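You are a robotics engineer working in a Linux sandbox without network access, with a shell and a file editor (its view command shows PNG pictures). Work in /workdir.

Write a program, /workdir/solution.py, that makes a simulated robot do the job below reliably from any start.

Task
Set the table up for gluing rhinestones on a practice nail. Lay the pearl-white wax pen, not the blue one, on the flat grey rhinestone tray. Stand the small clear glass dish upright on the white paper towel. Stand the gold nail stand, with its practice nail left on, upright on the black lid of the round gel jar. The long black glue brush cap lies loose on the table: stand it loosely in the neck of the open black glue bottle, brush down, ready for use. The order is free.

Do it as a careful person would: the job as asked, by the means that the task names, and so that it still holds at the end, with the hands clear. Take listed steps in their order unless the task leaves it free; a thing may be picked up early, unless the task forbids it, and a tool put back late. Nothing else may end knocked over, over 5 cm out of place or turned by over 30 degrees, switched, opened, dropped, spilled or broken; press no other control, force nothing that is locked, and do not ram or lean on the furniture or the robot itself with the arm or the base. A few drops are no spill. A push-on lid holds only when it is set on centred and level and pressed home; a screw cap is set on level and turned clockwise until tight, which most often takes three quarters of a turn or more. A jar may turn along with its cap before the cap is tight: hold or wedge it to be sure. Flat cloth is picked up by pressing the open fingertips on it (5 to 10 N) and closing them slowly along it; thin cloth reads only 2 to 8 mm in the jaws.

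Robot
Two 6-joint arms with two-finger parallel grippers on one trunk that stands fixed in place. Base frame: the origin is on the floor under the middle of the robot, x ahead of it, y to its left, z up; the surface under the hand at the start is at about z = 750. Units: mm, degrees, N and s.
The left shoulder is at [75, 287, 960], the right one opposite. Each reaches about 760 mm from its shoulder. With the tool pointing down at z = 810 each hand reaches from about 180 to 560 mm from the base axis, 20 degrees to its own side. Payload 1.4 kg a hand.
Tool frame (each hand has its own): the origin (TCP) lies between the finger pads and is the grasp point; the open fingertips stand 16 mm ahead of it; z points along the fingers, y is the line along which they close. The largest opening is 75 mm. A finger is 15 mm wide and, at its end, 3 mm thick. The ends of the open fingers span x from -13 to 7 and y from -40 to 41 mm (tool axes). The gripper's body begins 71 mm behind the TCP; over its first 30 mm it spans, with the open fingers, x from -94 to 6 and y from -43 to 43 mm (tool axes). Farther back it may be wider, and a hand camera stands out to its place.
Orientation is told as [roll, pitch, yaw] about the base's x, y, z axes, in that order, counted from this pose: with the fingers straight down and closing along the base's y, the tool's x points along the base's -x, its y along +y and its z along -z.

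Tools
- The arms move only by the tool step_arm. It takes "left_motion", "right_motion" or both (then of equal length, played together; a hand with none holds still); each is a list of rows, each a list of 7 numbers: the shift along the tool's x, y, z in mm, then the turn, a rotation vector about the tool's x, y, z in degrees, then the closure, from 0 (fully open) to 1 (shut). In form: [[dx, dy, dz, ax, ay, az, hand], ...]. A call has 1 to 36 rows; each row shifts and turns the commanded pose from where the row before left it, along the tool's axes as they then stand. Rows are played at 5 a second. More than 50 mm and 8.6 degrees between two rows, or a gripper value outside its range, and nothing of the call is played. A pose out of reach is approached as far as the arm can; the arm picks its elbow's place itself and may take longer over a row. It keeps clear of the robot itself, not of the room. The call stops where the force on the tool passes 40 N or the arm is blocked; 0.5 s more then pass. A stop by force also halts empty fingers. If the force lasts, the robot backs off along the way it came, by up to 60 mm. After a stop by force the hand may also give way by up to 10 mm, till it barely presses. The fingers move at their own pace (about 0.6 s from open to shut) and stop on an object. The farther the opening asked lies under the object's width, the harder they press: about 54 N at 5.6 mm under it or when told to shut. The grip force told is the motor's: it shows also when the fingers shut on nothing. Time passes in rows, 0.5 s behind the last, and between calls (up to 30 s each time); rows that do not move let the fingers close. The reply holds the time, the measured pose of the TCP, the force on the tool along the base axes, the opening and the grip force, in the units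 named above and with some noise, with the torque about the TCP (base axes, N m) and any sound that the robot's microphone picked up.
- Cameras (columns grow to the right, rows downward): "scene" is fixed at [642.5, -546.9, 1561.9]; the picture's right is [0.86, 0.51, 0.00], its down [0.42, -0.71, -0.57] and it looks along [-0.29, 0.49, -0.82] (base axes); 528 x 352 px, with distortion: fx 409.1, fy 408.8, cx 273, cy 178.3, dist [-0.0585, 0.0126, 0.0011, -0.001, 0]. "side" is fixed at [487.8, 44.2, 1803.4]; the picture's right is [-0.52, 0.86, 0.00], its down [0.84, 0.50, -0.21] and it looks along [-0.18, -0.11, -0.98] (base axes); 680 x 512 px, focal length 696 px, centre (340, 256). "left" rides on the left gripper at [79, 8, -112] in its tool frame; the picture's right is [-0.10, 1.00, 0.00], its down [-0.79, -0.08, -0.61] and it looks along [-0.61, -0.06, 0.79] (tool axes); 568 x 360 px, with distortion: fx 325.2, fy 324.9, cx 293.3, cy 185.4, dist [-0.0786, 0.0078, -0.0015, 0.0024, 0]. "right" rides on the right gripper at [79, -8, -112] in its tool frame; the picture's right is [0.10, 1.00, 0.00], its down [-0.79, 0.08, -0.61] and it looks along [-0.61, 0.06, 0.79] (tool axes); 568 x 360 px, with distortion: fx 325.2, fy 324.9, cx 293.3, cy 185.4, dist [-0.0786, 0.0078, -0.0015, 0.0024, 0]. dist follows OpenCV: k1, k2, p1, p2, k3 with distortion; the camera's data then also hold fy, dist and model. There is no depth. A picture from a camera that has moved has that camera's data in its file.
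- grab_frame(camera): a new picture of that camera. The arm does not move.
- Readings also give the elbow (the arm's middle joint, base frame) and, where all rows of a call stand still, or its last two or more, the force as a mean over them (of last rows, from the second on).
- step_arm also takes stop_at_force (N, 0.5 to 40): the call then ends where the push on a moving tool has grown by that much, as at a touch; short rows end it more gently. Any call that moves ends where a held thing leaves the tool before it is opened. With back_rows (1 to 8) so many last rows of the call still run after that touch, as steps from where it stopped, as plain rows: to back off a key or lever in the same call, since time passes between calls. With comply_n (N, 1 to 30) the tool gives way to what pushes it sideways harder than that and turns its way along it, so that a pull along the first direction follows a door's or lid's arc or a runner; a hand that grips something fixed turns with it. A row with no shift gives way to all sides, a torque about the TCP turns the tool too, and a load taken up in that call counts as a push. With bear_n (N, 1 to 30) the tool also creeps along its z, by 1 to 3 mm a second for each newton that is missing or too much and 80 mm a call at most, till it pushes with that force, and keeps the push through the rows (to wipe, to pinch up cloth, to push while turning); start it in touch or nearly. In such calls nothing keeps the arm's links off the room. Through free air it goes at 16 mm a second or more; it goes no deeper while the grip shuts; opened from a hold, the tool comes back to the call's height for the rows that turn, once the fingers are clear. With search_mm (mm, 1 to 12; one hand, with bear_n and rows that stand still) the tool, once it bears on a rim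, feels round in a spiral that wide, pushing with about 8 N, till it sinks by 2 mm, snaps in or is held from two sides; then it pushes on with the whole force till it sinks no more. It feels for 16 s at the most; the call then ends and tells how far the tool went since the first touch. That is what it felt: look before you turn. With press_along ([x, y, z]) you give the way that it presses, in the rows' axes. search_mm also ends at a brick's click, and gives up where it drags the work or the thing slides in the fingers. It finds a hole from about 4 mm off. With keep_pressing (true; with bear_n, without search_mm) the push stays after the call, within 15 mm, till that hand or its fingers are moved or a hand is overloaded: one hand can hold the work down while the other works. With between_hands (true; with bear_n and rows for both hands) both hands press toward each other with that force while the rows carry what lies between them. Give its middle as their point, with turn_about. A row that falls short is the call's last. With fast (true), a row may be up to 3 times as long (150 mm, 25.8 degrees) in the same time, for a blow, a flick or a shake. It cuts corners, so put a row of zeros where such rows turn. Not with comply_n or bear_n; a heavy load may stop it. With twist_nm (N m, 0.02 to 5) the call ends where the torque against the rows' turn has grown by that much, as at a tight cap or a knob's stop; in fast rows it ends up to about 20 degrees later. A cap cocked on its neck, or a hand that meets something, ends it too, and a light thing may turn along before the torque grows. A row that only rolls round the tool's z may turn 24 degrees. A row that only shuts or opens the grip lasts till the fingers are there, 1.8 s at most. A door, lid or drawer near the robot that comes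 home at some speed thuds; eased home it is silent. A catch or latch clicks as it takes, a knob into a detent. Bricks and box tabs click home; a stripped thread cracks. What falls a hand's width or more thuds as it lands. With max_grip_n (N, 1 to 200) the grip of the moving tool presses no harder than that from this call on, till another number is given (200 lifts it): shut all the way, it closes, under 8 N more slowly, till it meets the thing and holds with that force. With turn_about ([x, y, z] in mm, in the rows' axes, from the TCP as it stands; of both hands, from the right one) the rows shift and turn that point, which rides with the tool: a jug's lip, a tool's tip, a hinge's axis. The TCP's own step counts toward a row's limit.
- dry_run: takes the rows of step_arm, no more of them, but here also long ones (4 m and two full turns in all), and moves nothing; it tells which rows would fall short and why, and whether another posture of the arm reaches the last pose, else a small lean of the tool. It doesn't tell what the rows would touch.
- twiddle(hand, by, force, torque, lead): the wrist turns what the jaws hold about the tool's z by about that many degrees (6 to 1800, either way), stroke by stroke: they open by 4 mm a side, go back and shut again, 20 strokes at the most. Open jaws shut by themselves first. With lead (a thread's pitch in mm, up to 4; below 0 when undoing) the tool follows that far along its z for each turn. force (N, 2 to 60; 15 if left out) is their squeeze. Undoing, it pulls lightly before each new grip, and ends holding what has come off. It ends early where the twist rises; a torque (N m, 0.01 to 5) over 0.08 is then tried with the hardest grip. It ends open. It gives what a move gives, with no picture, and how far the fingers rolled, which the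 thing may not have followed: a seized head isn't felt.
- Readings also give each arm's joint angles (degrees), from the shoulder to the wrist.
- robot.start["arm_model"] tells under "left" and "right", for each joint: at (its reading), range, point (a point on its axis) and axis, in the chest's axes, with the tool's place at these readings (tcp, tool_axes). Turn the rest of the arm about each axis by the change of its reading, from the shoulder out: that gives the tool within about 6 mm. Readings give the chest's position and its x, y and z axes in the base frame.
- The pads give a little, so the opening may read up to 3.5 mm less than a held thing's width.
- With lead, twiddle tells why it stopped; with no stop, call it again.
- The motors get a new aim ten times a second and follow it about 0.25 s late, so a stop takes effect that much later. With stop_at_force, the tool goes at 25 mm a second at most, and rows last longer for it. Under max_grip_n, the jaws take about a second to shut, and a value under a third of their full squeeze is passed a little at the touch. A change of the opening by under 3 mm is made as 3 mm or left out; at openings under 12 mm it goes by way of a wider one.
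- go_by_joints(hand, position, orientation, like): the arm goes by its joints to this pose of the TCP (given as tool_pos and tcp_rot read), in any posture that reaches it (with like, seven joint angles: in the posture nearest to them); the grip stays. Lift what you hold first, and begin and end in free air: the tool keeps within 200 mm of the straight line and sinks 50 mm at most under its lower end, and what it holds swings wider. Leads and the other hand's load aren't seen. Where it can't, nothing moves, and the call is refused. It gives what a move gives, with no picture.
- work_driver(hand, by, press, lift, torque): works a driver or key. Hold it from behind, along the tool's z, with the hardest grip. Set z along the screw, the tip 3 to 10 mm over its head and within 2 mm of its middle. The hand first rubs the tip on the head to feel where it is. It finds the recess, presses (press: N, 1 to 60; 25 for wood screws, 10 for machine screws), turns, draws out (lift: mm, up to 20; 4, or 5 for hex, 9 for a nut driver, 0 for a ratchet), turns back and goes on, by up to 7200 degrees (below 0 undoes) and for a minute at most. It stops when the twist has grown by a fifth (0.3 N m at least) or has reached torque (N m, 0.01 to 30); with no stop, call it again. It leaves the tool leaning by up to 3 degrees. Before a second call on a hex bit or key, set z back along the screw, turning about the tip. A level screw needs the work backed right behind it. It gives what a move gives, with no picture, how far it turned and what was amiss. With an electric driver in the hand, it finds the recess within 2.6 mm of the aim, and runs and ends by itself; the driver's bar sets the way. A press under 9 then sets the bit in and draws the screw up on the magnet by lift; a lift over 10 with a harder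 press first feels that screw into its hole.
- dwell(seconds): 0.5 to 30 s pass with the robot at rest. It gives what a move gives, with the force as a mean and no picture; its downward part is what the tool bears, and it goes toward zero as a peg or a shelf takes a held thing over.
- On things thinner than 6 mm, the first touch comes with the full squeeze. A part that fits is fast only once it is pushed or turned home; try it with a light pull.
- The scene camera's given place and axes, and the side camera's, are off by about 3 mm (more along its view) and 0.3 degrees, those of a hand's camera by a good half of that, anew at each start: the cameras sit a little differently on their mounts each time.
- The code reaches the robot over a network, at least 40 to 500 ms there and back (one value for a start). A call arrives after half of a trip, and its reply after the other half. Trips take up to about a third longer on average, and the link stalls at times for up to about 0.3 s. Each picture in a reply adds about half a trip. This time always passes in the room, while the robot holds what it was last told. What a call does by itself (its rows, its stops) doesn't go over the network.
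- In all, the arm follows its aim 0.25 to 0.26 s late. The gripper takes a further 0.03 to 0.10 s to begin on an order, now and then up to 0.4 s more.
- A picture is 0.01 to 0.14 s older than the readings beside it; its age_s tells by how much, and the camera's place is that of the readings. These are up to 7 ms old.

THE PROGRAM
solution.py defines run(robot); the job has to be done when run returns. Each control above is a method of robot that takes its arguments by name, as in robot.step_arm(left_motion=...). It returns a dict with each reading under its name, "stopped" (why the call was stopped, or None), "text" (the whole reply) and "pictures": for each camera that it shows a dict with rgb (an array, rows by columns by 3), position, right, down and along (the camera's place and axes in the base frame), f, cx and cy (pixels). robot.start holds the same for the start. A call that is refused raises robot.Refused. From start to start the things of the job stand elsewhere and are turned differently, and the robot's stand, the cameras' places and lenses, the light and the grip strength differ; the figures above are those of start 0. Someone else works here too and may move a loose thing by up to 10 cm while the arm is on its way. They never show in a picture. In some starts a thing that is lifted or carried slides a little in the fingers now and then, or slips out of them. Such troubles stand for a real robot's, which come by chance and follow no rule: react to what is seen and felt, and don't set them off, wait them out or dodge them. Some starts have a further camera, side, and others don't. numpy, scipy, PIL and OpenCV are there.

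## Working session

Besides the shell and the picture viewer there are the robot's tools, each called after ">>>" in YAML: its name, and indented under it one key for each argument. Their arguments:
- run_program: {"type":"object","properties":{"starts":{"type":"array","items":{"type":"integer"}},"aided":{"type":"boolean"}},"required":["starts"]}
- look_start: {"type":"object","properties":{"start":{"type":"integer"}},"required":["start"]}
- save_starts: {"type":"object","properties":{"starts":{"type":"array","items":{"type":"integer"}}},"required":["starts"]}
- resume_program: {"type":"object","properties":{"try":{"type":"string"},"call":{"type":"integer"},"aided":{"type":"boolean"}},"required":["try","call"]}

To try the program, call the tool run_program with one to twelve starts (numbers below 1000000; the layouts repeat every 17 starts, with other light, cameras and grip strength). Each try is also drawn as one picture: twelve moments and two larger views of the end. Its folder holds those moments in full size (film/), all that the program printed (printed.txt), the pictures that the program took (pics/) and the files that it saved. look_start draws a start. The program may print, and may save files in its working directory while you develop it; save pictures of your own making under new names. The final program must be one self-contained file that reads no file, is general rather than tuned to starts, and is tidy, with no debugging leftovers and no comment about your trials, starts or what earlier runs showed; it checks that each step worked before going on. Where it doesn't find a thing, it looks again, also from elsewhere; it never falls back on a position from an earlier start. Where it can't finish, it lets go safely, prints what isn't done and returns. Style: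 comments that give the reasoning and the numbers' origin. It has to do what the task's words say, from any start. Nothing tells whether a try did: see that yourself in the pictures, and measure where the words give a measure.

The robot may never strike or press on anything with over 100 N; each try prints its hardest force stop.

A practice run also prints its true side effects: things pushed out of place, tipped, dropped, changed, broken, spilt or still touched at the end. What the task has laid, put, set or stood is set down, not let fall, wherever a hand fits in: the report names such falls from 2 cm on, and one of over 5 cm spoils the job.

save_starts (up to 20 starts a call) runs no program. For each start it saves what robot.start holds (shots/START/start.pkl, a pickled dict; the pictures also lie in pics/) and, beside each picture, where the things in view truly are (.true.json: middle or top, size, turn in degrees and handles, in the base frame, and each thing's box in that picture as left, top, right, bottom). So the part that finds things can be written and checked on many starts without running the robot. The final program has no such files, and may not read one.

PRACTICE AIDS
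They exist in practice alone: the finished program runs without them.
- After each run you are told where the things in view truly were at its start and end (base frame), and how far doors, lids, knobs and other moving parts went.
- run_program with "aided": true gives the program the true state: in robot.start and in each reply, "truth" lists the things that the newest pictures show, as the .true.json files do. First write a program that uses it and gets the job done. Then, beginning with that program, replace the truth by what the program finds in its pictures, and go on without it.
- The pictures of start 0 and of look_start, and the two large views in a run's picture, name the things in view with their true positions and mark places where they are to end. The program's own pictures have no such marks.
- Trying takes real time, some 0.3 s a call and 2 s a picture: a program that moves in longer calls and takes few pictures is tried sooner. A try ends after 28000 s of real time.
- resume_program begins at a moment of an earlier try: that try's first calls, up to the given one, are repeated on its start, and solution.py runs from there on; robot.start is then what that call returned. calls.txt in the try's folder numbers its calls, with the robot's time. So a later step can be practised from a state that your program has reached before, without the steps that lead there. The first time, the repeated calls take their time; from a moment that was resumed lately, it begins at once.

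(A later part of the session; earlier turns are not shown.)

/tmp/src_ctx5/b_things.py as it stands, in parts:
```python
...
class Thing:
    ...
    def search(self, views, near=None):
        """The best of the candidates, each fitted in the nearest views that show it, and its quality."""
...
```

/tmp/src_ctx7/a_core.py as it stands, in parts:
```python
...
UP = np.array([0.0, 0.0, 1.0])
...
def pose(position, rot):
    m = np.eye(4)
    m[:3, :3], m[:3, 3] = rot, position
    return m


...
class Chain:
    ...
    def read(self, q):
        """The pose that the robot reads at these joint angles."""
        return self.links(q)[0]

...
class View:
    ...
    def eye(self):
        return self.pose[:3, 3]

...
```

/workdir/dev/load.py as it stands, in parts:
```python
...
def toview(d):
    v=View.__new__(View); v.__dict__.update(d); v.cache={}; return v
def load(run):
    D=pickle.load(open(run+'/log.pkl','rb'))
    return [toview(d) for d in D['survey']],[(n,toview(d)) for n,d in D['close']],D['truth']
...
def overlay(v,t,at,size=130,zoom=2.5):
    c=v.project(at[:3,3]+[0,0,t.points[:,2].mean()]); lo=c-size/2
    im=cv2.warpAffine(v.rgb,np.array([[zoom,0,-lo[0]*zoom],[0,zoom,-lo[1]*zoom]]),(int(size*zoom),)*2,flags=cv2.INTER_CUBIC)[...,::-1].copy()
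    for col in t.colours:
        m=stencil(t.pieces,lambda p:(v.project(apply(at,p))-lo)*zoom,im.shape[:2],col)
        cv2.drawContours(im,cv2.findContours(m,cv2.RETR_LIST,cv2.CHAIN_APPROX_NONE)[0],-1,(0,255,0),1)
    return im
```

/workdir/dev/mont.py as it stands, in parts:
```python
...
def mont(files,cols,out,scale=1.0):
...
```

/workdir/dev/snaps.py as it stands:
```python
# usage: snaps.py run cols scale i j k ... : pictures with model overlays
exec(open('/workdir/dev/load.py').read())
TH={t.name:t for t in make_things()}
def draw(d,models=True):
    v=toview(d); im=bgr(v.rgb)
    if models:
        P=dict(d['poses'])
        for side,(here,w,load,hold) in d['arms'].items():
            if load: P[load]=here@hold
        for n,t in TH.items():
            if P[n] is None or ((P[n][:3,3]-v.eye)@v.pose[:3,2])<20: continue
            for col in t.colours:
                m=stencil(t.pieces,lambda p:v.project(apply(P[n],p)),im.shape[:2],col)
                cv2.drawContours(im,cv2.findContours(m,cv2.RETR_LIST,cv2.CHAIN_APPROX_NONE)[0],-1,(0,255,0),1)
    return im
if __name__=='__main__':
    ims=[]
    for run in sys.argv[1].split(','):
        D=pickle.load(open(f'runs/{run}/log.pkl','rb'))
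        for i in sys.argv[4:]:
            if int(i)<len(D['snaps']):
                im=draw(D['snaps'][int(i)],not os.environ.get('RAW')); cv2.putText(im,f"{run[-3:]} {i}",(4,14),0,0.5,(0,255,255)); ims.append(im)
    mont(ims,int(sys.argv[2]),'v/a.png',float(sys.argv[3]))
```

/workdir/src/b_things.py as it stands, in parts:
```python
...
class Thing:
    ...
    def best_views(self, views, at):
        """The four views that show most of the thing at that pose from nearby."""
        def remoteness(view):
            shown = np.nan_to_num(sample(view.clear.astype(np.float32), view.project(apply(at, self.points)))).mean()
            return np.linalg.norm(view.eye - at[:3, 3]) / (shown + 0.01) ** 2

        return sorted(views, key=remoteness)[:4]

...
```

```bash
cd /workdir && cp /tmp/final_v1.py solution.py; grep 'candidate pen' runs/021_start1000/notes.txt | head -6; grep -A200 'holder' runs/021_start1000/notes.txt | grep 'holder\|lookout\|rim\|seated' | cut -c1-100 | head -20; echo; grep -A400 'holder' runs/021_start1001/notes.txt | grep 'holder\|lookout\|hold \|width\|seated' | cut -c1-100 | head -14; grep 'plan stand\|in place stand' runs/021_start1001/notes.txt | head -2 | cut -c1-140
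```

```text
[46|0]   candidate pen [ 310.2   25.7] 0.68
[46|0]   candidate pen [ 466.1  135.0] 0.35
[46|0]   candidate pen [ 511.6  214.0] 0.23
[157|22]   candidate pen [ 468.3  135.2] 0.15
[157|22]   candidate pen [ 505.0  211.9] 0.22
[157|22]   candidate pen [ 300.0  250.2] 0.28
[499|91] holder left -45
[499|91] lookout 65 4.84 [ 65.0  30.0   0.0] 275.00 30.00
[538|98]    rim [-2.3  0.1 -7.4  0.6 -0.6 -0.0]
[541|100]    rim [-2.5  0.6 -4.4  0.9 -0.3 -0.0]
[544|102]    rim [-1.3  1.0 -2.6  0.8  0.1 -0.0]
[547|104]    rim [ 0.5 -0.2 -0.7  0.3 -0.2 -0.0]
[563|108]    rim [ 0.6  0.1 -9.9 -0.2 -0.1  0.1]
[566|110]    rim [ 0.8 -0.1 -4.5 -0.4 -0.2 -0.0]
[569|112]    rim [ 1.4 -0.6 -0.8 -0.8 -0.5  0.1]
[572|114]    rim [-0.6  1.0 -3.4  0.3  0.4 -0.0]
[575|116]    rim [ 0.3  0.5 -0.8  0.0  0.2 -0.1]
[578|118]    rim [ 0.1  0.6 -0.6  0.1  0.3 -0.1]
[581|120]    rim [-0.1  0.5 -0.6  0.2  0.4 -0.1]
[587|122]    rim [-0.4  0.6 -1.1  0.3  0.6 -0.0]
[590|124]    rim [-0.0  0.4 -1.1  0.4  0.5 -0.1]
[592|124] seated

[433|73] holder right 15
[433|73] lookout -95 5.32 [-80.0  40.0  -0.0] 275.00 30.00
[457|76] width 17.60
[463|76] hold [ 2.5 -0.3  0.2  0.0  0.0  0.0] 0.13
[549|94] holder right 15
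[549|94] lookout -95 5.32 [-80.0  40.0  -0.0] 275.00 30.00
[572|97] width 17.60
[578|97] hold [ 0.6 -1.0  0.5  0.0  0.0  0.0] 0.17
[588|99] hold [ 1.7 -1.9  0.0  0.0  0.0  0.0] 0.52
[591|101] hold [-0.6 -0.2  0.1  0.0  0.0  0.0] 0.56
[594|103] hold [-0.1  0.0 -0.1  0.0  0.0  0.0] 0.56
[597|105] hold [-0.2 -0.1  0.0  0.0  0.0  0.0] 0.58
[600|107] hold [ 0.1 -0.0 -0.0  0.0  0.0  0.0] 0.58
[603|109] hold [-0.0  0.1 -0.0  0.0  0.0  0.0] 0.57
[269|45] plan stand (np.float64(2.365790106397135), 'right', array([  0.0,  24.0,   0.0]))
[379|68] in place stand [ 3.0 -1.7  0.0  0.0  0.0  0.0] 0.69
```

```bash
cd /workdir && grep 'pen' runs/021_start1000/notes.txt | grep -v 'stock\|candidate' | cut -c1-100 | head -12; python - <<'EOF'
exec(open('/workdir/dev/snaps.py').read().split("if __name__")[0])
D=pickle.load(open('runs/021_start1001/log.pkl','rb')); ims=[draw(D['snaps'][97])]; print(D['snaps'][97]['call'])
F=sorted(glob.glob('runs/021_start1001/pics/*right.png')); n=lambda f:int(f.split('/')[-1].split('_')[0])
c=[f for f in F if 455<n(f)<500]; print(c); del D
D=pickle.load(open('runs/021_start1000/log.pkl','rb')); t=TH['pen']; V=[toview(d) for d in D['snaps'][4:22]]; tr=D['snaps'][21]['poses']['tray']
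at=tr@pose(13*UP,np.eye(3)); ims+=[overlay(v,t,at,200,1.9) for v in t.best_views(V,at)[:2]]
mont(ims,3,'v/a.png',0.85)
EOF
```

```text
[46|0] plan pen (np.float64(1.2862932183227107), 'left', array([-124.4,   -0.0,    0.0]))
[54|1] confirm pen [-0.5 -0.1  0.0  0.0  0.0  0.1] 0.73
[57|2] confirm pen [-0.5 -1.1  0.0  0.0  0.0  0.1] 0.74
[69|3] confirm pen [-0.0 -0.1  0.0  0.0  0.0  0.0] 0.81
[157|22] in place pen [ 2.8  2.7  0.0  0.0  0.0 -1.4] 0.20
[157|22] confirm pen [ 2.4  1.7  0.0  0.0  0.0 -4.8] 0.00
[223|40] in place pen [ 4.2  2.1  0.0  0.0  0.0 -4.0] 0.45
[331|63] in place pen [-2.2  0.8  0.0  0.0  0.0  8.4] 0.53
[443|86] in place pen [-2.4  1.0  0.0  0.0  0.0  1.1] 0.58
[665|142] in place pen [-2.6  0.9  0.0  0.0  0.0  0.2] 0.70
578
['runs/021_start1001/pics/486_right.png', 'runs/021_start1001/pics/489_right.png']
```

View /workdir/v/a.png

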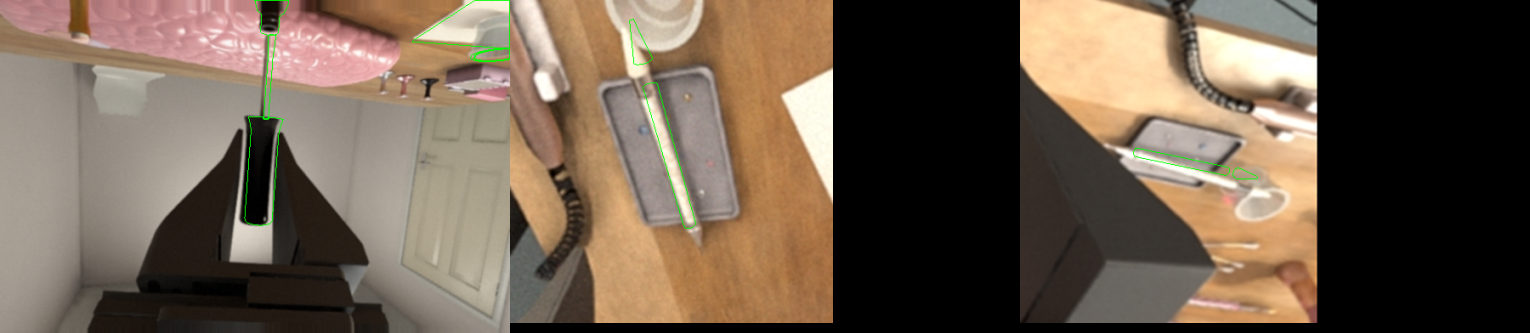

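```bash
cd /workdir && cat > dev/rimstat.py <<'EOF'
import re,glob,sys,numpy as np
for f in sum([sorted(glob.glob(g+'/notes.txt')) for g in sys.argv[1:]],[]):
    L=open(f).read().split('\n'); idx=[i for i,l in enumerate(L) if '] holder' in l]
    if not idx: continue
    S=L[idx[-1]:]; h=float(S[0].split()[-1]); side=S[0].split()[-2][0]; lo=re.search(r'\[\s*(\S+)\s+(\S+)',S[1].split('lookout')[1])
    seq=''.join('r' if '  rim' in l else 'l' if '   land ' in l else '' for l in S); seq=re.sub('l+','L',seq).lstrip('L')
    H=[np.array(re.search(r'hold \[(.*)\]',l)[1].split(),float) for l in S if '] hold [' in l]; d=sum(H[:3]) if H else np.zeros(6); c,s=np.cos(np.radians(h)),np.sin(np.radians(h))
    G=[float(l.split(']')[2].split()[0]) for l in S if '] gauge' in l]
    print(f[5:8],f[14:-10],side,f'h{h:.0f} look{(float(lo[1])-h):.0f}/{float(lo[2]):.0f} fwd{d[0]*c+d[1]*s:.1f} side{-d[0]*s+d[1]*c:.1f} q{np.median(G):.2f}',[len(x) for x in seq.split('L') if x])
EOF
python dev/rimstat.py 'runs/01[6-9]_start*' 'runs/021*'
```

```text
016 34 r h30 look-110/40 fwd-0.7 side-0.9 q0.53 [3, 15]
016 35 l h-45 look110/40 fwd0.0 side1.3 q0.66 [5, 6]
016 36 l h-60 look110/30 fwd-0.1 side0.6 q0.59 [4, 5, 6, 6]
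016 37 l h-45 look110/40 fwd-0.7 side-1.4 q0.58 [5, 8]
016 39 l h-75 look125/40 fwd-1.6 side0.3 q0.54 [8, 3, 7, 13, 6]
017 40 l h-45 look110/30 fwd-0.0 side-2.4 q0.54 [4, 3]
017 41 l h-45 look110/40 fwd0.5 side-3.5 q0.57 [7, 5]
017 42 l h-45 look110/40 fwd0.2 side-0.4 q0.50 [7, 6]
017 43 l h-15 look110/30 fwd0.7 side1.3 q0.58 [4, 5]
017 44 l h-45 look110/40 fwd0.1 side2.3 q0.58 [2, 7, 6]
017 45 l h-45 look110/40 fwd0.8 side-1.0 q0.46 [6, 4]
017 46 l h-45 look110/40 fwd-1.1 side0.6 q0.54 [7, 4]
017 47 l h-45 look110/40 fwd-1.6 side-0.8 q0.61 [2, 4, 4, 7, 5, 3, 2, 5]
017 48 l h-45 look110/30 fwd0.4 side0.5 q0.58 [2, 12, 2]
017 49 r h15 look-95/40 fwd-0.4 side-2.1 q0.62 [5, 7, 2]
017 50 r h15 look-110/40 fwd-0.0 side-1.2 q0.59 [2, 2, 1]
017 55 l h-45 look110/40 fwd0.2 side0.8 q0.44 [8, 5]
018 56 l h-90 look110/30 fwd-0.8 side1.0 q0.58 [5, 2, 9, 2, 3]
018 57 l h-45 look110/30 fwd0.0 side-1.0 q0.60 [3, 8]
018 58 l h-45 look110/40 fwd-0.0 side-0.3 q0.52 [6, 3]
018 59 l h-45 look110/40 fwd0.1 side1.1 q0.57 [2, 12, 10]
018 60 l h-15 look110/30 fwd-0.9 side0.9 q0.53 [6, 6, 4, 8, 9, 3, 4, 3, 6]
018 61 r h0 look-95/40 fwd-0.2 side-2.6 q0.60 [4, 4]
018 62 l h-60 look110/40 fwd-0.5 side-0.3 q0.45 [8]
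019 56 l h-75 look110/30 fwd-1.6 side1.0 q0.54 [3, 7]
019 59 l h-45 look110/40 fwd-0.3 side1.3 q0.64 [4, 6, 7]
019 61 r h0 look-95/40 fwd-0.6 side-2.6 q0.59 [8, 8]
019 62 l h-60 look110/40 fwd0.2 side0.3 q0.40 [2, 2]
019 63 l h-45 look110/40 fwd0.1 side-0.6 q0.49 [8, 5]
019 69 l h-45 look110/40 fwd0.1 side-1.8 q0.60 [7, 2, 6, 6]
021 1000 l h-45 look110/30 fwd0.4 side1.1 q0.57 [4, 7, 2]
021 1001 r h15 look-95/40 fwd0.8 side-3.4 q0.56 [6, 2]
```

```bash
cd /workdir; ls; cat build.sh; wc -l src/*; cat src/d_job.py
```

```text
build.sh
dev
pics
runs
shots
solution.py
src
start0
v
#!/bin/bash
# usage: build.sh [experiment file]; without one, the final program
cd /workdir
if [ -n "$1" ]; then cat src/*.py dev/harness.py "$1" > solution.py; else cat src/*.py | grep -v '^ *\(note\|snap\)(' > solution.py; fi
python -m py_compile solution.py && wc -l solution.py; rm -rf __pycache__
  455 src/a_core.py
  300 src/b_things.py
  220 src/c_arm.py
  495 src/d_job.py
   25 src/e_run.py
 1495 total


# ---------------------------------------------------------------------------------------------
# The job.
# ---------------------------------------------------------------------------------------------

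# Viewpoints for the left hand (x, y, z, heading, tilt, roll); the right hand's are their mirror
# images. They overlap widely and differ in every angle, which is what shows the arm's errors.
PARKED = (250, 330, 950, 10, 0, 0)
SURVEY = [PARKED, (235, 130, 940, 0, 0, 0), (340, 70, 920, -25, 3, 8), (440, 120, 915, -5, 14, 0),
          (420, 200, 900, -85, 5, -10), (370, 330, 930, -35, 0, 0), (450, 300, 920, 20, 10, -8),
          (370, 220, 920, 65, 0, 5), (330, 420, 920, 45, 5, 0)]

# What each thing is to rest on, and how high its origin then lies over the table.
PLACES = {"pen": ("tray", 13.0), "dish": ("towel", 1.5), "stand": ("jar", 45.0), "cap": ("bottle", 59.0)}

# How each is gripped: its width, the opening to come at it with, the height of the fingertips over
# its underside and their place along it. Only the dish is tall enough to be held without touching
# the table; the stand is held by its foot, since the nail would come off. The cap is held far up
# its handle, which leaves the table clear for the fingers when it is turned.
GRIPS = {"pen": (10, 30, 0, 0), "dish": (42, 66, 10, 0), "stand": (32, 52, 0, 0), "cap": (18, 36, 0, 18)}
SQUEEZE = 20.0      # N: ample for things of a few grams, and it makes the jaws close slowly
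HOVER = 26.0        # a load arrives this far over its place, in case it has slid down in the fingers
TRIES = 6           # of each step, before it is given up

# Points on the cap's axis: the tip of the brush, and the lower edge of the collar that fits over the neck.
BRUSH, COLLAR = np.array([-47.5, 0, 0]), np.array([-7.2, 0, 0])
NECK, SEAT = 56.2, 11.5     # heights of the bottle's rim, and of the brush's tip once the cap is home


def pinch(point, heading, tilt):
    """The tool pose with the middle of the finger pads over point and the fingertips level with it."""
    rot = attitude(heading, tilt)
    lowest = (FINGER[0] @ rot[2]).min()
    return pose(point - np.r_[(rot @ [1.5, 0, 14])[:2], lowest], rot)


# The cap's pose in the tool when it is picked up with the fingers slanting 30 degrees toward the
# brush. A quarter turn then stands it up with the hand still above it, clear of the table.
SLANTED = np.linalg.inv(pinch(np.array([6, 0, -8.5]), 0, -30))


def upright(hold, heading, tip):
    """The tool pose that holds the cap upright with the tip of its brush there."""
    rot = attitude(heading, 60)
    across = np.cross(rot @ hold[:3, 0], UP)
    rot = turn(unit(across) * np.degrees(np.arctan2(np.linalg.norm(across), rot[2] @ hold[:3, 0]))) @ rot
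    return pose(tip - rot @ apply(hold, BRUSH), rot)


def crowding(clearance):
    """The cost of coming this near to something: none with ample room, and steep under 10 mm."""
    return 40 / (clearance + 0.5) - 40 / (Room.AMPLE + 0.5)


class Job:
    def __init__(self, robot):
        self.robot = robot
        self.arms = [Arm(robot, side) for side in ("left", "right")]
        self.arms[1].other, self.arms[0].other = self.arms
        self.things = {thing.name: thing for thing in make_things()}
        self.table, self.edge, self.clutter = None, None, np.zeros((0, 3))
        self.undone, self.carried = list(PLACES), set()
        self.tried = []     # grasps that have been tried; one that is wanted again has failed

    # ----- looking -----

    @staticmethod
    def viewpoint(arm, stance):
        x, y, z, heading, tilt, roll = np.multiply(stance, [1, arm.outward, 1, arm.outward, 1, arm.outward])
        return pose([x, y, z], attitude(heading, tilt, roll))

    def survey(self):
        """Calibrate both arms against the table's grain and picture all of the work area."""
        self.table = TableMap({arm.side: arm.chain for arm in self.arms})
        for arm in self.arms:
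            # A short first step keeps the two pictures alike however far the wrist is off.
            self.table.add(arm.view())
            arm.move(nudged(arm.here, np.array([-20, 45 * arm.outward, -35, 0, 0, 0])), rest=4)
            self.table.add(arm.view())
            arm.move(self.viewpoint(arm, PARKED))
        for arm in self.arms:
            for stance in SURVEY:
                arm.move(self.viewpoint(arm, stance), rest=4)
                self.table.add(arm.view())
            arm.move(self.viewpoint(arm, PARKED))
        self.table.finish()
        self.take_stock(self.table.views)

    def look_around(self, count):
        """Picture the work area anew, each time from somewhat other places, and high enough for the standing cap."""
        offset, views = np.r_[20 * level(100 * count) + 20 * UP, 10 * (-1) ** count, 0, 0], []
        for arm in self.arms:
            for stance in SURVEY:
                arm.move(self.viewpoint(arm, stance + offset))
                views.append(self.look(arm))
            arm.move(self.viewpoint(arm, PARKED))
        self.take_stock(views)

    def take_stock(self, views):
        """Find the things, what else stands about, and which steps are still to do."""
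        self.undone, taken = [], []
        for name in reversed(PLACES):       # the bottle first, as it could be taken for the cap or the jar's lid
            thing, support = self.things[name], self.things[PLACES[name][0]]
            support.find(views, taken)
            taken += [support.place] if support.seen else []
            if not (name in self.carried and support.seen and self.in_place(thing, views)):
                self.undone.insert(0, name)
                thing.find(views, taken)
        self.edge = self.edge or near_edge(views)
        self.clutter = clutter(views, [thing for thing in self.things.values() if thing.seen], self.edge)
        note("stock", self.undone, {n: t.place.round().tolist() for n, t in self.things.items() if t.seen})

    def in_place(self, thing, views):
        """Whether the views show the thing the right way up on the middle of its support."""
        onto, height = PLACES[thing.name]
        support = self.things[onto]
        rot = turn([0, -90, 0] if thing.name == "cap" else [0, 0, bearing(thing.pose[:3, 0])])
        expected = pose(support.place + height * UP, rot)
        if thing.name == "dish":        # glass on white: 3 or more, against 1 for the bare towel
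            found, quality, limit = expected, thing.ripple(views, expected, support), 1.8
        elif thing.name == "cap":       # black on black, and it may lean: 0.3 or more, against 0
            views = [view.without(support.pose, support.shape) for view in thing.best_views(views, expected)]
            nudge, quality = thing.align([(view, expected) for view in views], np.diag([2, 2, 2, 5, 5, 0])[:5])
            found, limit = nudged(expected, nudge), 0.15
        else:                           # about 0.6, against under 0.1 for the bare support
            (found, quality), limit = thing.fit(views, expected), 0.25
        note("in place", thing.name, gap(found, expected), quality)
        if quality > limit:
            thing.pose, thing.seen = found, True
        return quality > limit

    def look(self, arm):
        """A new picture, located on the table; the arm's true pose follows from it."""
        arm.play([], 2)
        view = arm.view()
        if self.table.locate(view):
            arm.drift = gap(view.tool, arm.chain.true(view.q))
        view.pose = arm.here @ arm.mount
        snap(view)
        return view

    @staticmethod
    def confirm(view, thing):
        """Refine a thing's pose in a close picture, and make sure that it is still there."""
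        if not thing.confirm([view], thing.pose):
            raise Setback(f"the {thing.name} is no longer where it was")

    # ----- moving -----

    def room(self, *left_out, extra=np.zeros((0, 3))):
        things = [thing for thing in self.things.values() if thing.pose is not None and thing not in left_out]
        return Room(np.concatenate([self.clutter, extra] + [apply(thing.pose, thing.skin) for thing in things]))

    def go(self, arm, goal):
        """Go to goal over what lies between. A load stays as low as it can, so that a slip is harmless."""
        room = self.room(arm.load, arm.other.load, extra=apply(arm.other.here, arm.other.hand))
        tips = arm.fingers(arm.width)
        if arm.load:        # it may slide down in the fingers on the way
            load = apply(arm.hold, arm.load.skin)
            tips = np.r_[tips, load, load - 12 * arm.here[2, :3]]
        margin, step = (10, 10) if arm.load else (22, 25)
        way = [arm.here] + arm.way(arm.here, goal, 15)
        # At either end the hand may be nearer than the margin to something that it stands beside.
        ends = [room.clearance(m, tips) - 1 for m in (way[0], way[-1])]
        heights = []
        for m in way:
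            near = [np.linalg.norm(gap(m, end) * [1, 1, 0, 3, 3, 3]) for end in (way[0], way[-1])]
            needed = min(margin, *(max(end, 2) + 0.3 * distance for end, distance in zip(ends, near)))
            m = raised(m, max(0, TABLE + 8 - apply(m, tips)[:, 2].min()))
            while room.clearance(m, tips) < needed:
                m = raised(m, 6)
            heights.append(m[2, 3])
        heights = np.maximum.reduce([np.r_[heights[1:], 0], heights, np.r_[0, heights[:-1]]])
        heights = np.minimum(np.maximum.accumulate(heights), np.maximum.accumulate(heights[::-1])[::-1])
        way = [raised(m, height - m[2, 3]) for m, height in zip(way, heights)]
        arm.move(way[0], step=step, rest=1)
        arm.move(*way[1:], step=step, rest=1)
        arm.move(goal, step=step)

    def park(self, arm):
        self.go(arm, self.viewpoint(arm, PARKED))
        arm.grip(Arm.WIDEST)

    # ----- picking up and setting down -----

    def ranked(self, arm, room, tips, options, ceiling, back=75, spare=0.5):
        """Of (cost, tool pose, ...) options, those in reach, cheapest first.

        A twisted wrist, little room and earlier failures there all add to the cost.
        """
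        queue = []
        for index, (cost, tool, *_) in enumerate(options):
            twist = abs(wrap(angles_of(tool[:3, :3])[0] - bearing(tool[:3, 3] - arm.chain.points[0])))
            if twist < 112:
                heapq.heappush(queue, (cost + (twist / 90) ** 2, False, index))
        while queue and queue[0][0] < ceiling:      # the slow checks are made only when an option is next
            cost, weighed, index = heapq.heappop(queue)
            tool = options[index][1]
            if not weighed:
                clearance = min(room.clearance(m, tips) for m in (tool, backed(tool, min(back, 30))))
                failures = sum(np.linalg.norm(gap(tool, old)) < 12 for old in self.tried)
                heapq.heappush(queue, (cost + crowding(clearance) + 4 * failures ** 2, True, index))
            # With the elbow nearly straight, the joints' friction makes fine motions erratic.
            elif (arm.reaches(tool, spare, 55) and arm.reaches(raised(tool, 45), spare)
                  and arm.reaches(backed(tool, back), spare)):
                yield cost, *options[index][1:]

    def plan(self, thing, goals, support):
        """The arm, the grasp and the best of the (cost, pose) goals for carrying a thing level."""
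        _, opening, lift, along = GRIPS[thing.name]
        # A long thing may also be taken off its best place, where something else is in the way there.
        points = [(abs(off) / 6, apply(thing.pose, [along + off, 0, lift - thing.rest]))
                  for off in ((0, -12, 12, 24) if thing.period else (0,))]
        headings = bearing(thing.pose[:3, 0]) + np.arange(0, 360, 180 if thing.period else 15)
        rooms, plans = (self.room(thing), self.room(thing, support)), []
        for arm in self.arms:
            for tilt in (0, 8, 16, 24, 32, -12):
                fingers = arm.fingers(opening)
                # Tilted fingers meet a thin foot only with their lower corner, which lies 3 mm back.
                grasps = [(cost + abs(tilt) / 12, pinch(point + 2 * np.sign(tilt) * level(heading), heading, tilt))
                          for cost, point in points for heading in headings]
                for cost, grasp in islice(self.ranked(arm, rooms[0], fingers, grasps, 15), 1):
                    places = [(cost + extra, goal @ np.linalg.inv(thing.pose) @ grasp, goal) for extra, goal in goals]
                    plans += [(total, arm, grasp, goal)
                              for total, _, goal in islice(self.ranked(arm, rooms[1], fingers, places, 50), 1)]
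        if not plans:
            raise Setback(f"no hand can take the {thing.name} to its place")
        note("plan", thing.name, *[(p[0], p[1].side, angles_of(p[2][:3, :3])) for p in [min(plans, key=lambda plan: plan[0])]])
        return min(plans, key=lambda plan: plan[0])[1:]

    def pick(self, arm, thing, grasp):
        """Come down on a thing, looking at it twice on the way, and grip it."""
        width, opening, lift, _ = GRIPS[thing.name]
        self.tried.append(grasp)
        grasp = np.linalg.inv(thing.pose) @ grasp
        arm.grip(opening)
        self.go(arm, backed(thing.pose @ grasp, 75))
        self.confirm(self.look(arm), thing)
        arm.move(backed(thing.pose @ grasp, 28), step=10)
        self.confirm(self.look(arm), thing)
        arm.move(raised(thing.pose @ grasp, 9), step=6)
        height = arm.land(thing.pose @ grasp, depth=1 if lift else 6)
        note("landed", height, gap(arm.here, thing.pose @ grasp))
        if height > 6.5:
            raise Setback(f"the fingers came down on something beside the {thing.name}")
        arm.grip(opening)
        self.confirm(self.look(arm), thing)
        arm.grip(0, max_grip_n=SQUEEZE)
        arm.play([], 4)
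        note("width", arm.width)
        if not width - 5 < arm.width < width + 3:
            raise Setback(f"the jaws read {arm.width:.0f} mm on the {thing.name}")
        if not thing.period:    # the jaws may have squeezed a round thing a little along them
            thing.confirm([self.look(arm)], thing.pose)
        arm.load, arm.hold = thing, np.linalg.inv(arm.here) @ thing.pose
        arm.hold[1, 3] = 0      # the jaws have centred it
        self.carried.add(thing.name)
        self.tried.pop()

    def let_go(self, arm, distance=75):
        """Open the jaws, at first only a little so that nothing is flicked, and draw back."""
        thing, arm.load = arm.load, None
        arm.grip(min(arm.width + 4, Arm.WIDEST))
        if thing:
            thing.pose = arm.here @ arm.hold
        arm.grip(min(arm.width + 20, Arm.WIDEST))
        arm.move(backed(arm.here, distance), step=7)

    def carry(self, thing, goals, support=None):
        """Take a thing to the best of some (cost, pose) goals, on a support or on the table."""
        arm, grasp, goal = self.plan(thing, goals, support)
        self.pick(arm, thing, grasp)
        self.go(arm, raised(goal @ np.linalg.inv(arm.hold), HOVER))
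        view = self.look(arm)
        if support:
            before = support.place
            self.confirm(view.without(arm.here @ arm.hold, [thing.points], 4), support)
            goal = pose(goal[:3, 3] + support.place - before, goal[:3, :3])
        height = arm.land(goal @ np.linalg.inv(arm.hold), arm.hold[:3, 3], 7)
        note("set down", height, gap(arm.here @ arm.hold, goal))
        if support and height <= -7:
            raise Setback(f"the {thing.name} didn't come to rest on the {support.name}")
        self.let_go(arm)
        thing.pose = pose(np.r_[thing.place[:2], goal[2, 3]], goal[:3, :3])
        return arm

    def transfer(self, thing, support):
        """Put a thing on the middle of its support; a long one is best laid along the support."""
        goals = [((wrap(yaw, 180) / 20) ** 2 if thing.period else 0,
                  support.pose @ pose(PLACES[thing.name][1] * UP, turn([0, 0, yaw]))) for yaw in range(0, 360, 15)]
        self.park(self.carry(thing, goals, support))

    # ----- the brush cap -----

    def seat(self, arm):
        """The cost and the heading of the best way for the arm to stand the cap in the bottle."""
        cap, bottle = self.things["cap"], self.things["bottle"]
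        seats = []
        for heading in range(-120, 121, 15):
            tool = upright(SLANTED, heading, bottle.place + SEAT * UP)
            elbow = arm.chain.solve(tool, arm.guess(tool))[0][2]    # tightly folded, it moves erratically
            seats.append((max(0, elbow - 132) / 6, tool, heading))
        for cost, _, heading in self.ranked(arm, self.room(cap, bottle), arm.fingers(GRIPS["cap"][1]), seats, 12, 45):
            return cost, heading
        return np.inf, None

    def slanted(self, lyings, spare=0.5):
        """The best few (cost, arm, pose) of the (cost, pose) ways for the cap to lie, for a slanted grasp."""
        cap, found = self.things["cap"], []
        for arm in self.arms:
            tips = np.r_[arm.fingers(GRIPS["cap"][1]), apply(SLANTED, cap.skin)]
            base = self.seat(arm)[0]
            grasps = [(base + cost, m @ np.linalg.inv(SLANTED), m) for cost, m in lyings]
            ranked = self.ranked(arm, self.room(cap), tips, grasps, 20, spare=spare)
            found += [(cost, arm, m) for cost, _, m in islice(ranked, 6)]
        return sorted(found, key=lambda option: option[0])

    def lyings(self):
        """Ways for the cap to lie on free spots of the table; the less it is moved, the cheaper."""
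        cap, room = self.things["cap"], self.room(self.things["cap"])
        spots = [spot for spot in box(np.arange(self.edge + 55, 520, 25), range(-250, 251, 25), [cap.place[2]])
                 if room.distance(spot[None]) > 25]

        def handy(spot, yaw):       # the wrist's limit, fitted to the kinematics: the farther out, the more across
            offsets = [(spot - arm.chain.points[0])[:2] for arm in self.arms]
            return any(np.linalg.norm(d) < min(270 + wrap(yaw - bearing(d)) ** 2 / 42, 470) for d in offsets)

        return [(np.linalg.norm(spot - cap.place) / 100 + abs(wrap(yaw - bearing(cap.pose[:3, 0]))) / 120,
                 cap.resting(*spot[:2], yaw)) for spot in spots for yaw in range(-140, 141, 10) if handy(spot, yaw)]

    def lookout(self, arm, hands, heading):
        """A pose near that heading from which the arm's camera sees the bottle's neck past the other hand."""
        cap, bottle = self.things["cap"], self.things["bottle"]
        neck = bottle.place + NECK * UP
        sight, options = self.room(cap, bottle, extra=hands[-1]), []
        for turned in range(-45, 46, 15):
            for tilt in (20, 30, 40):
                for distance in (230, 250, 275, 300):
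                    rot = attitude(heading + turned, tilt)
                    eye = neck - distance * rot @ unit(np.array([-0.48, 0, 0.88]))
                    if sight.distance(np.linspace(neck, eye, 40)) > 6:
                        options.append((distance / 60 + (turned / 25) ** 2, pose(eye - rot @ arm.mount[:3, 3], rot)))
        room = self.room(cap, extra=np.concatenate(hands))
        for _, tool in self.ranked(arm, room, arm.fingers(Arm.WIDEST), options, 14, 0):
            note("lookout", heading, _, angles_of(tool[:3, :3]), np.linalg.norm((tool @ arm.mount)[:3, 3] - neck), room.clearance(tool, arm.fingers(75)))
            return tool
        raise Setback("the other hand can't get a view of the bottle's neck")

    def check_hold(self, arm):
        """Find where the cap now sits between the fingers, in the hand's own picture, and return that."""
        cap, bottle = self.things["cap"], self.things["bottle"]
        view, at, side = arm.view(), arm.here @ arm.hold, arm.here[:3, 1]
        freedom = np.c_[[0.7 * side, 1.5 * np.cross(side, UP), 5 * UP], np.zeros((3, 3))]
        nudge, quality = cap.align([(view.without(bottle.pose, bottle.shape), at)], freedom)
        note("hold", nudge, quality)
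        if quality < 0.15:
            raise Setback("the cap doesn't show between the fingers as it should")
        arm.hold = np.linalg.inv(arm.here) @ nudged(at, nudge)
        snap(view)
        return view

    def spot_bottle(self, view):
        """The bottle's pose as it shows in a view; it may lean, since the cap can tip it."""
        bottle = self.things["bottle"]
        ray = unit(bottle.place + NECK * UP - view.eye)
        across = unit(np.cross(ray, UP))
        shifts = np.c_[[2.5 * across, 2 * np.cross(across, ray), 3 * ray], np.zeros((3, 3))]
        nudge, quality = bottle.align([(view, bottle.pose)], np.r_[shifts, [np.r_[0, 0, 0, 2 * np.cross(UP, across)]]])
        note("  bottle", nudge, quality)
        if quality < 0.1:
            raise Setback("the bottle doesn't show where it stood")
        return nudged(bottle.pose, nudge)

    def gauge(self, arm):
        """Measure the held cap against the bottle, from the side by the other hand and from the front."""
        cap, bottle = self.things["cap"], self.things["bottle"]
        views = [arm.other.view().without(arm.here, finger_pieces(arm.width) + [RAIL], 2), self.check_hold(arm)]
        snap(views[0])
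        at, side = arm.here @ arm.hold, arm.here[:3, 1]
        spotted = [self.spot_bottle(view.without(at, cap.shape[:4], 2)) for view in views]
        # The other hand stands still, so its camera tells where the bottle has been pushed to.
        ray = spotted[0][:3, 3] - views[0].eye
        bottle.pose = bottle.resting(*(views[0].eye + ray * (TABLE - views[0].eye[2]) / ray[2])[:2], 0)
        neck, sightings = bottle.place + NECK * UP, []
        for view, seen in zip(views, spotted):
            # A camera's own error shifts the neck and the cap alike, so the neck tells what it is.
            ray, shift = unit(neck - view.eye), apply(seen, NECK * UP) - neck
            shift -= ray * (ray @ shift)
            sightings.append((view.without(seen, bottle.shape, 2), nudged(at, np.r_[shift, 0, 0, 0])))
        freedom = np.r_[2.5 * np.eye(6)[:3], [np.r_[0, 0, 0, 2 * side], np.r_[0, 0, 0, 0.5 * np.cross(side, UP)]]]
        nudge, quality = cap.align(sightings, freedom)
        if quality < 0.2:
            raise Setback("the cap doesn't show over the bottle")
        note("gauge", nudge, quality, "bottle", bottle.place)
        # Close to the neck the collar is black on black, and the readings tell its height better.
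        nudge[2] *= apply(at, COLLAR)[2] > neck[2] + 5
        arm.drift[:3] += nudge[:3]
        arm.hold = np.linalg.inv(arm.here) @ nudged(at, nudge)

    def at_depth(self, arm, heading, point, depth):
        """The goal that has a point of the cap's axis so deep in the neck, and that point of the tool."""
        tip = self.things["bottle"].place + (NECK - depth + BRUSH[0] - point[0]) * UP
        return upright(arm.hold, heading, tip), apply(arm.hold, point)

    def pass_rim(self, arm, heading, point, play):
        """Bring a point of the cap's axis down past the rim of the neck. Tells whether that worked.

        Each small motion scatters by more than the play, and the bottle tips rather than guiding
        the cap in. So the cap hovers and is measured after every motion, and it goes down only
        from where it happens to be right.
        """
        for _ in range(90):
            self.gauge(arm)
            goal, pivot = self.at_depth(arm, heading, point, 0)
            miss = arm.miss(goal, pivot)
            note("   rim", miss)
            if np.linalg.norm(miss[:2]) > play or miss[2] < -4.5:
                arm.shift(np.r_[miss[:2], miss[2] + 2.5 * play, miss[3:]] * Arm.GAIN, pivot)
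            elif arm.land(raised(goal, -3), pivot, 0) < 1:
                return True
            else:
                arm.shift(arm.miss(raised(goal, 2.5), pivot) * [0.6, 0.6, 1, 0, 0, 0], pivot)
        return False

    def insert(self, arm, heading):
        """Feed the brush through the neck and bring the cap's collar down over it."""
        try:
            if not self.pass_rim(arm, heading, BRUSH, 0.9):
                raise Setback("the brush doesn't go into the neck")
            arm.land(*self.at_depth(arm, heading, COLLAR, -24), 0)
        except Setback:
            if not arm.empty:       # draw the brush straight out, or it would drag the bottle along
                arm.move(raised(arm.here, TABLE + NECK + 15 - apply(arm.here @ arm.hold, BRUSH)[2]), step=4)
            raise
        # From here on the neck holds the brush, so whatever goes wrong, the cap is best left in it.
        with suppress(Setback):
            self.gauge(arm)
            arm.land(*self.at_depth(arm, heading, COLLAR, -11), 0)
            if self.pass_rim(arm, heading, COLLAR, 0.5):
                note("seated")
                return
        with suppress(Setback):
            arm.land(*self.at_depth(arm, heading, COLLAR, 3), 0)

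    def stand_cap(self, cap, bottle):
        """Stand the cap in the bottle, while the other hand watches."""
        if not self.slanted([(0, cap.pose)]):
            # The wrist can only stand it up from certain directions, so it is first laid in one of them.
            arm = self.carry(cap, [(cost, lying) for cost, _, lying in self.slanted(self.lyings(), 4)])
            self.confirm(self.look(arm), cap)
            self.park(arm)
        options = self.slanted([(0, cap.pose)])
        if not options:
            raise Setback("the cap doesn't lie so that a hand can stand it up")
        arm = options[0][1]
        heading = self.seat(arm)[1]
        note("holder", arm.side, heading)
        hands = [apply(upright(SLANTED, heading, bottle.place + tip * UP), arm.hand) for tip in (SEAT, 35, NECK + 8)]
        lookout = self.lookout(arm.other, hands, heading + 110 * arm.outward)
        self.pick(arm, cap, cap.pose @ np.linalg.inv(SLANTED))
        self.go(arm, upright(arm.hold, heading, bottle.place + (NECK + 16) * UP - 45 * level(heading)))
        self.check_hold(arm)
        self.go(arm.other, lookout)
        self.confirm(self.look(arm.other), bottle)
        arm.move(upright(arm.hold, heading, bottle.place + (NECK + 14) * UP), step=8)
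        arm.move(upright(arm.hold, heading, bottle.place + (NECK + 7) * UP), step=4)
        self.insert(arm, heading)
        self.let_go(arm, 45)
        self.park(arm)
        self.park(arm.other)

    # ----- the whole -----

    def do(self, name):
        """Do one step of the job."""
        thing, support = self.things[name], self.things[PLACES[name][0]]
        for needed in (thing, support):
            if not needed.seen:
                raise Setback(f"the {needed.name} is nowhere to be seen")
        (self.stand_cap if name == "cap" else self.transfer)(thing, support)

    def free_hands(self):
        """After a setback: put a load back where it was taken, or else down where it is, and park."""
        for arm in sorted(self.arms, key=lambda arm: arm.load is not None):
            if arm.load and not arm.empty:
                with suppress(Setback):
                    self.go(arm, raised(arm.load.pose @ np.linalg.inv(arm.hold), HOVER))
                with suppress(Setback):
                    arm.land(raised(arm.here, arm.load.place[2] - (arm.here @ arm.hold)[2, 3]), arm.hold[:3, 3])
            with suppress(Setback):
                if arm.opening < Arm.WIDEST:
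                    self.let_go(arm)
            with suppress(Setback):
                self.park(arm)
```

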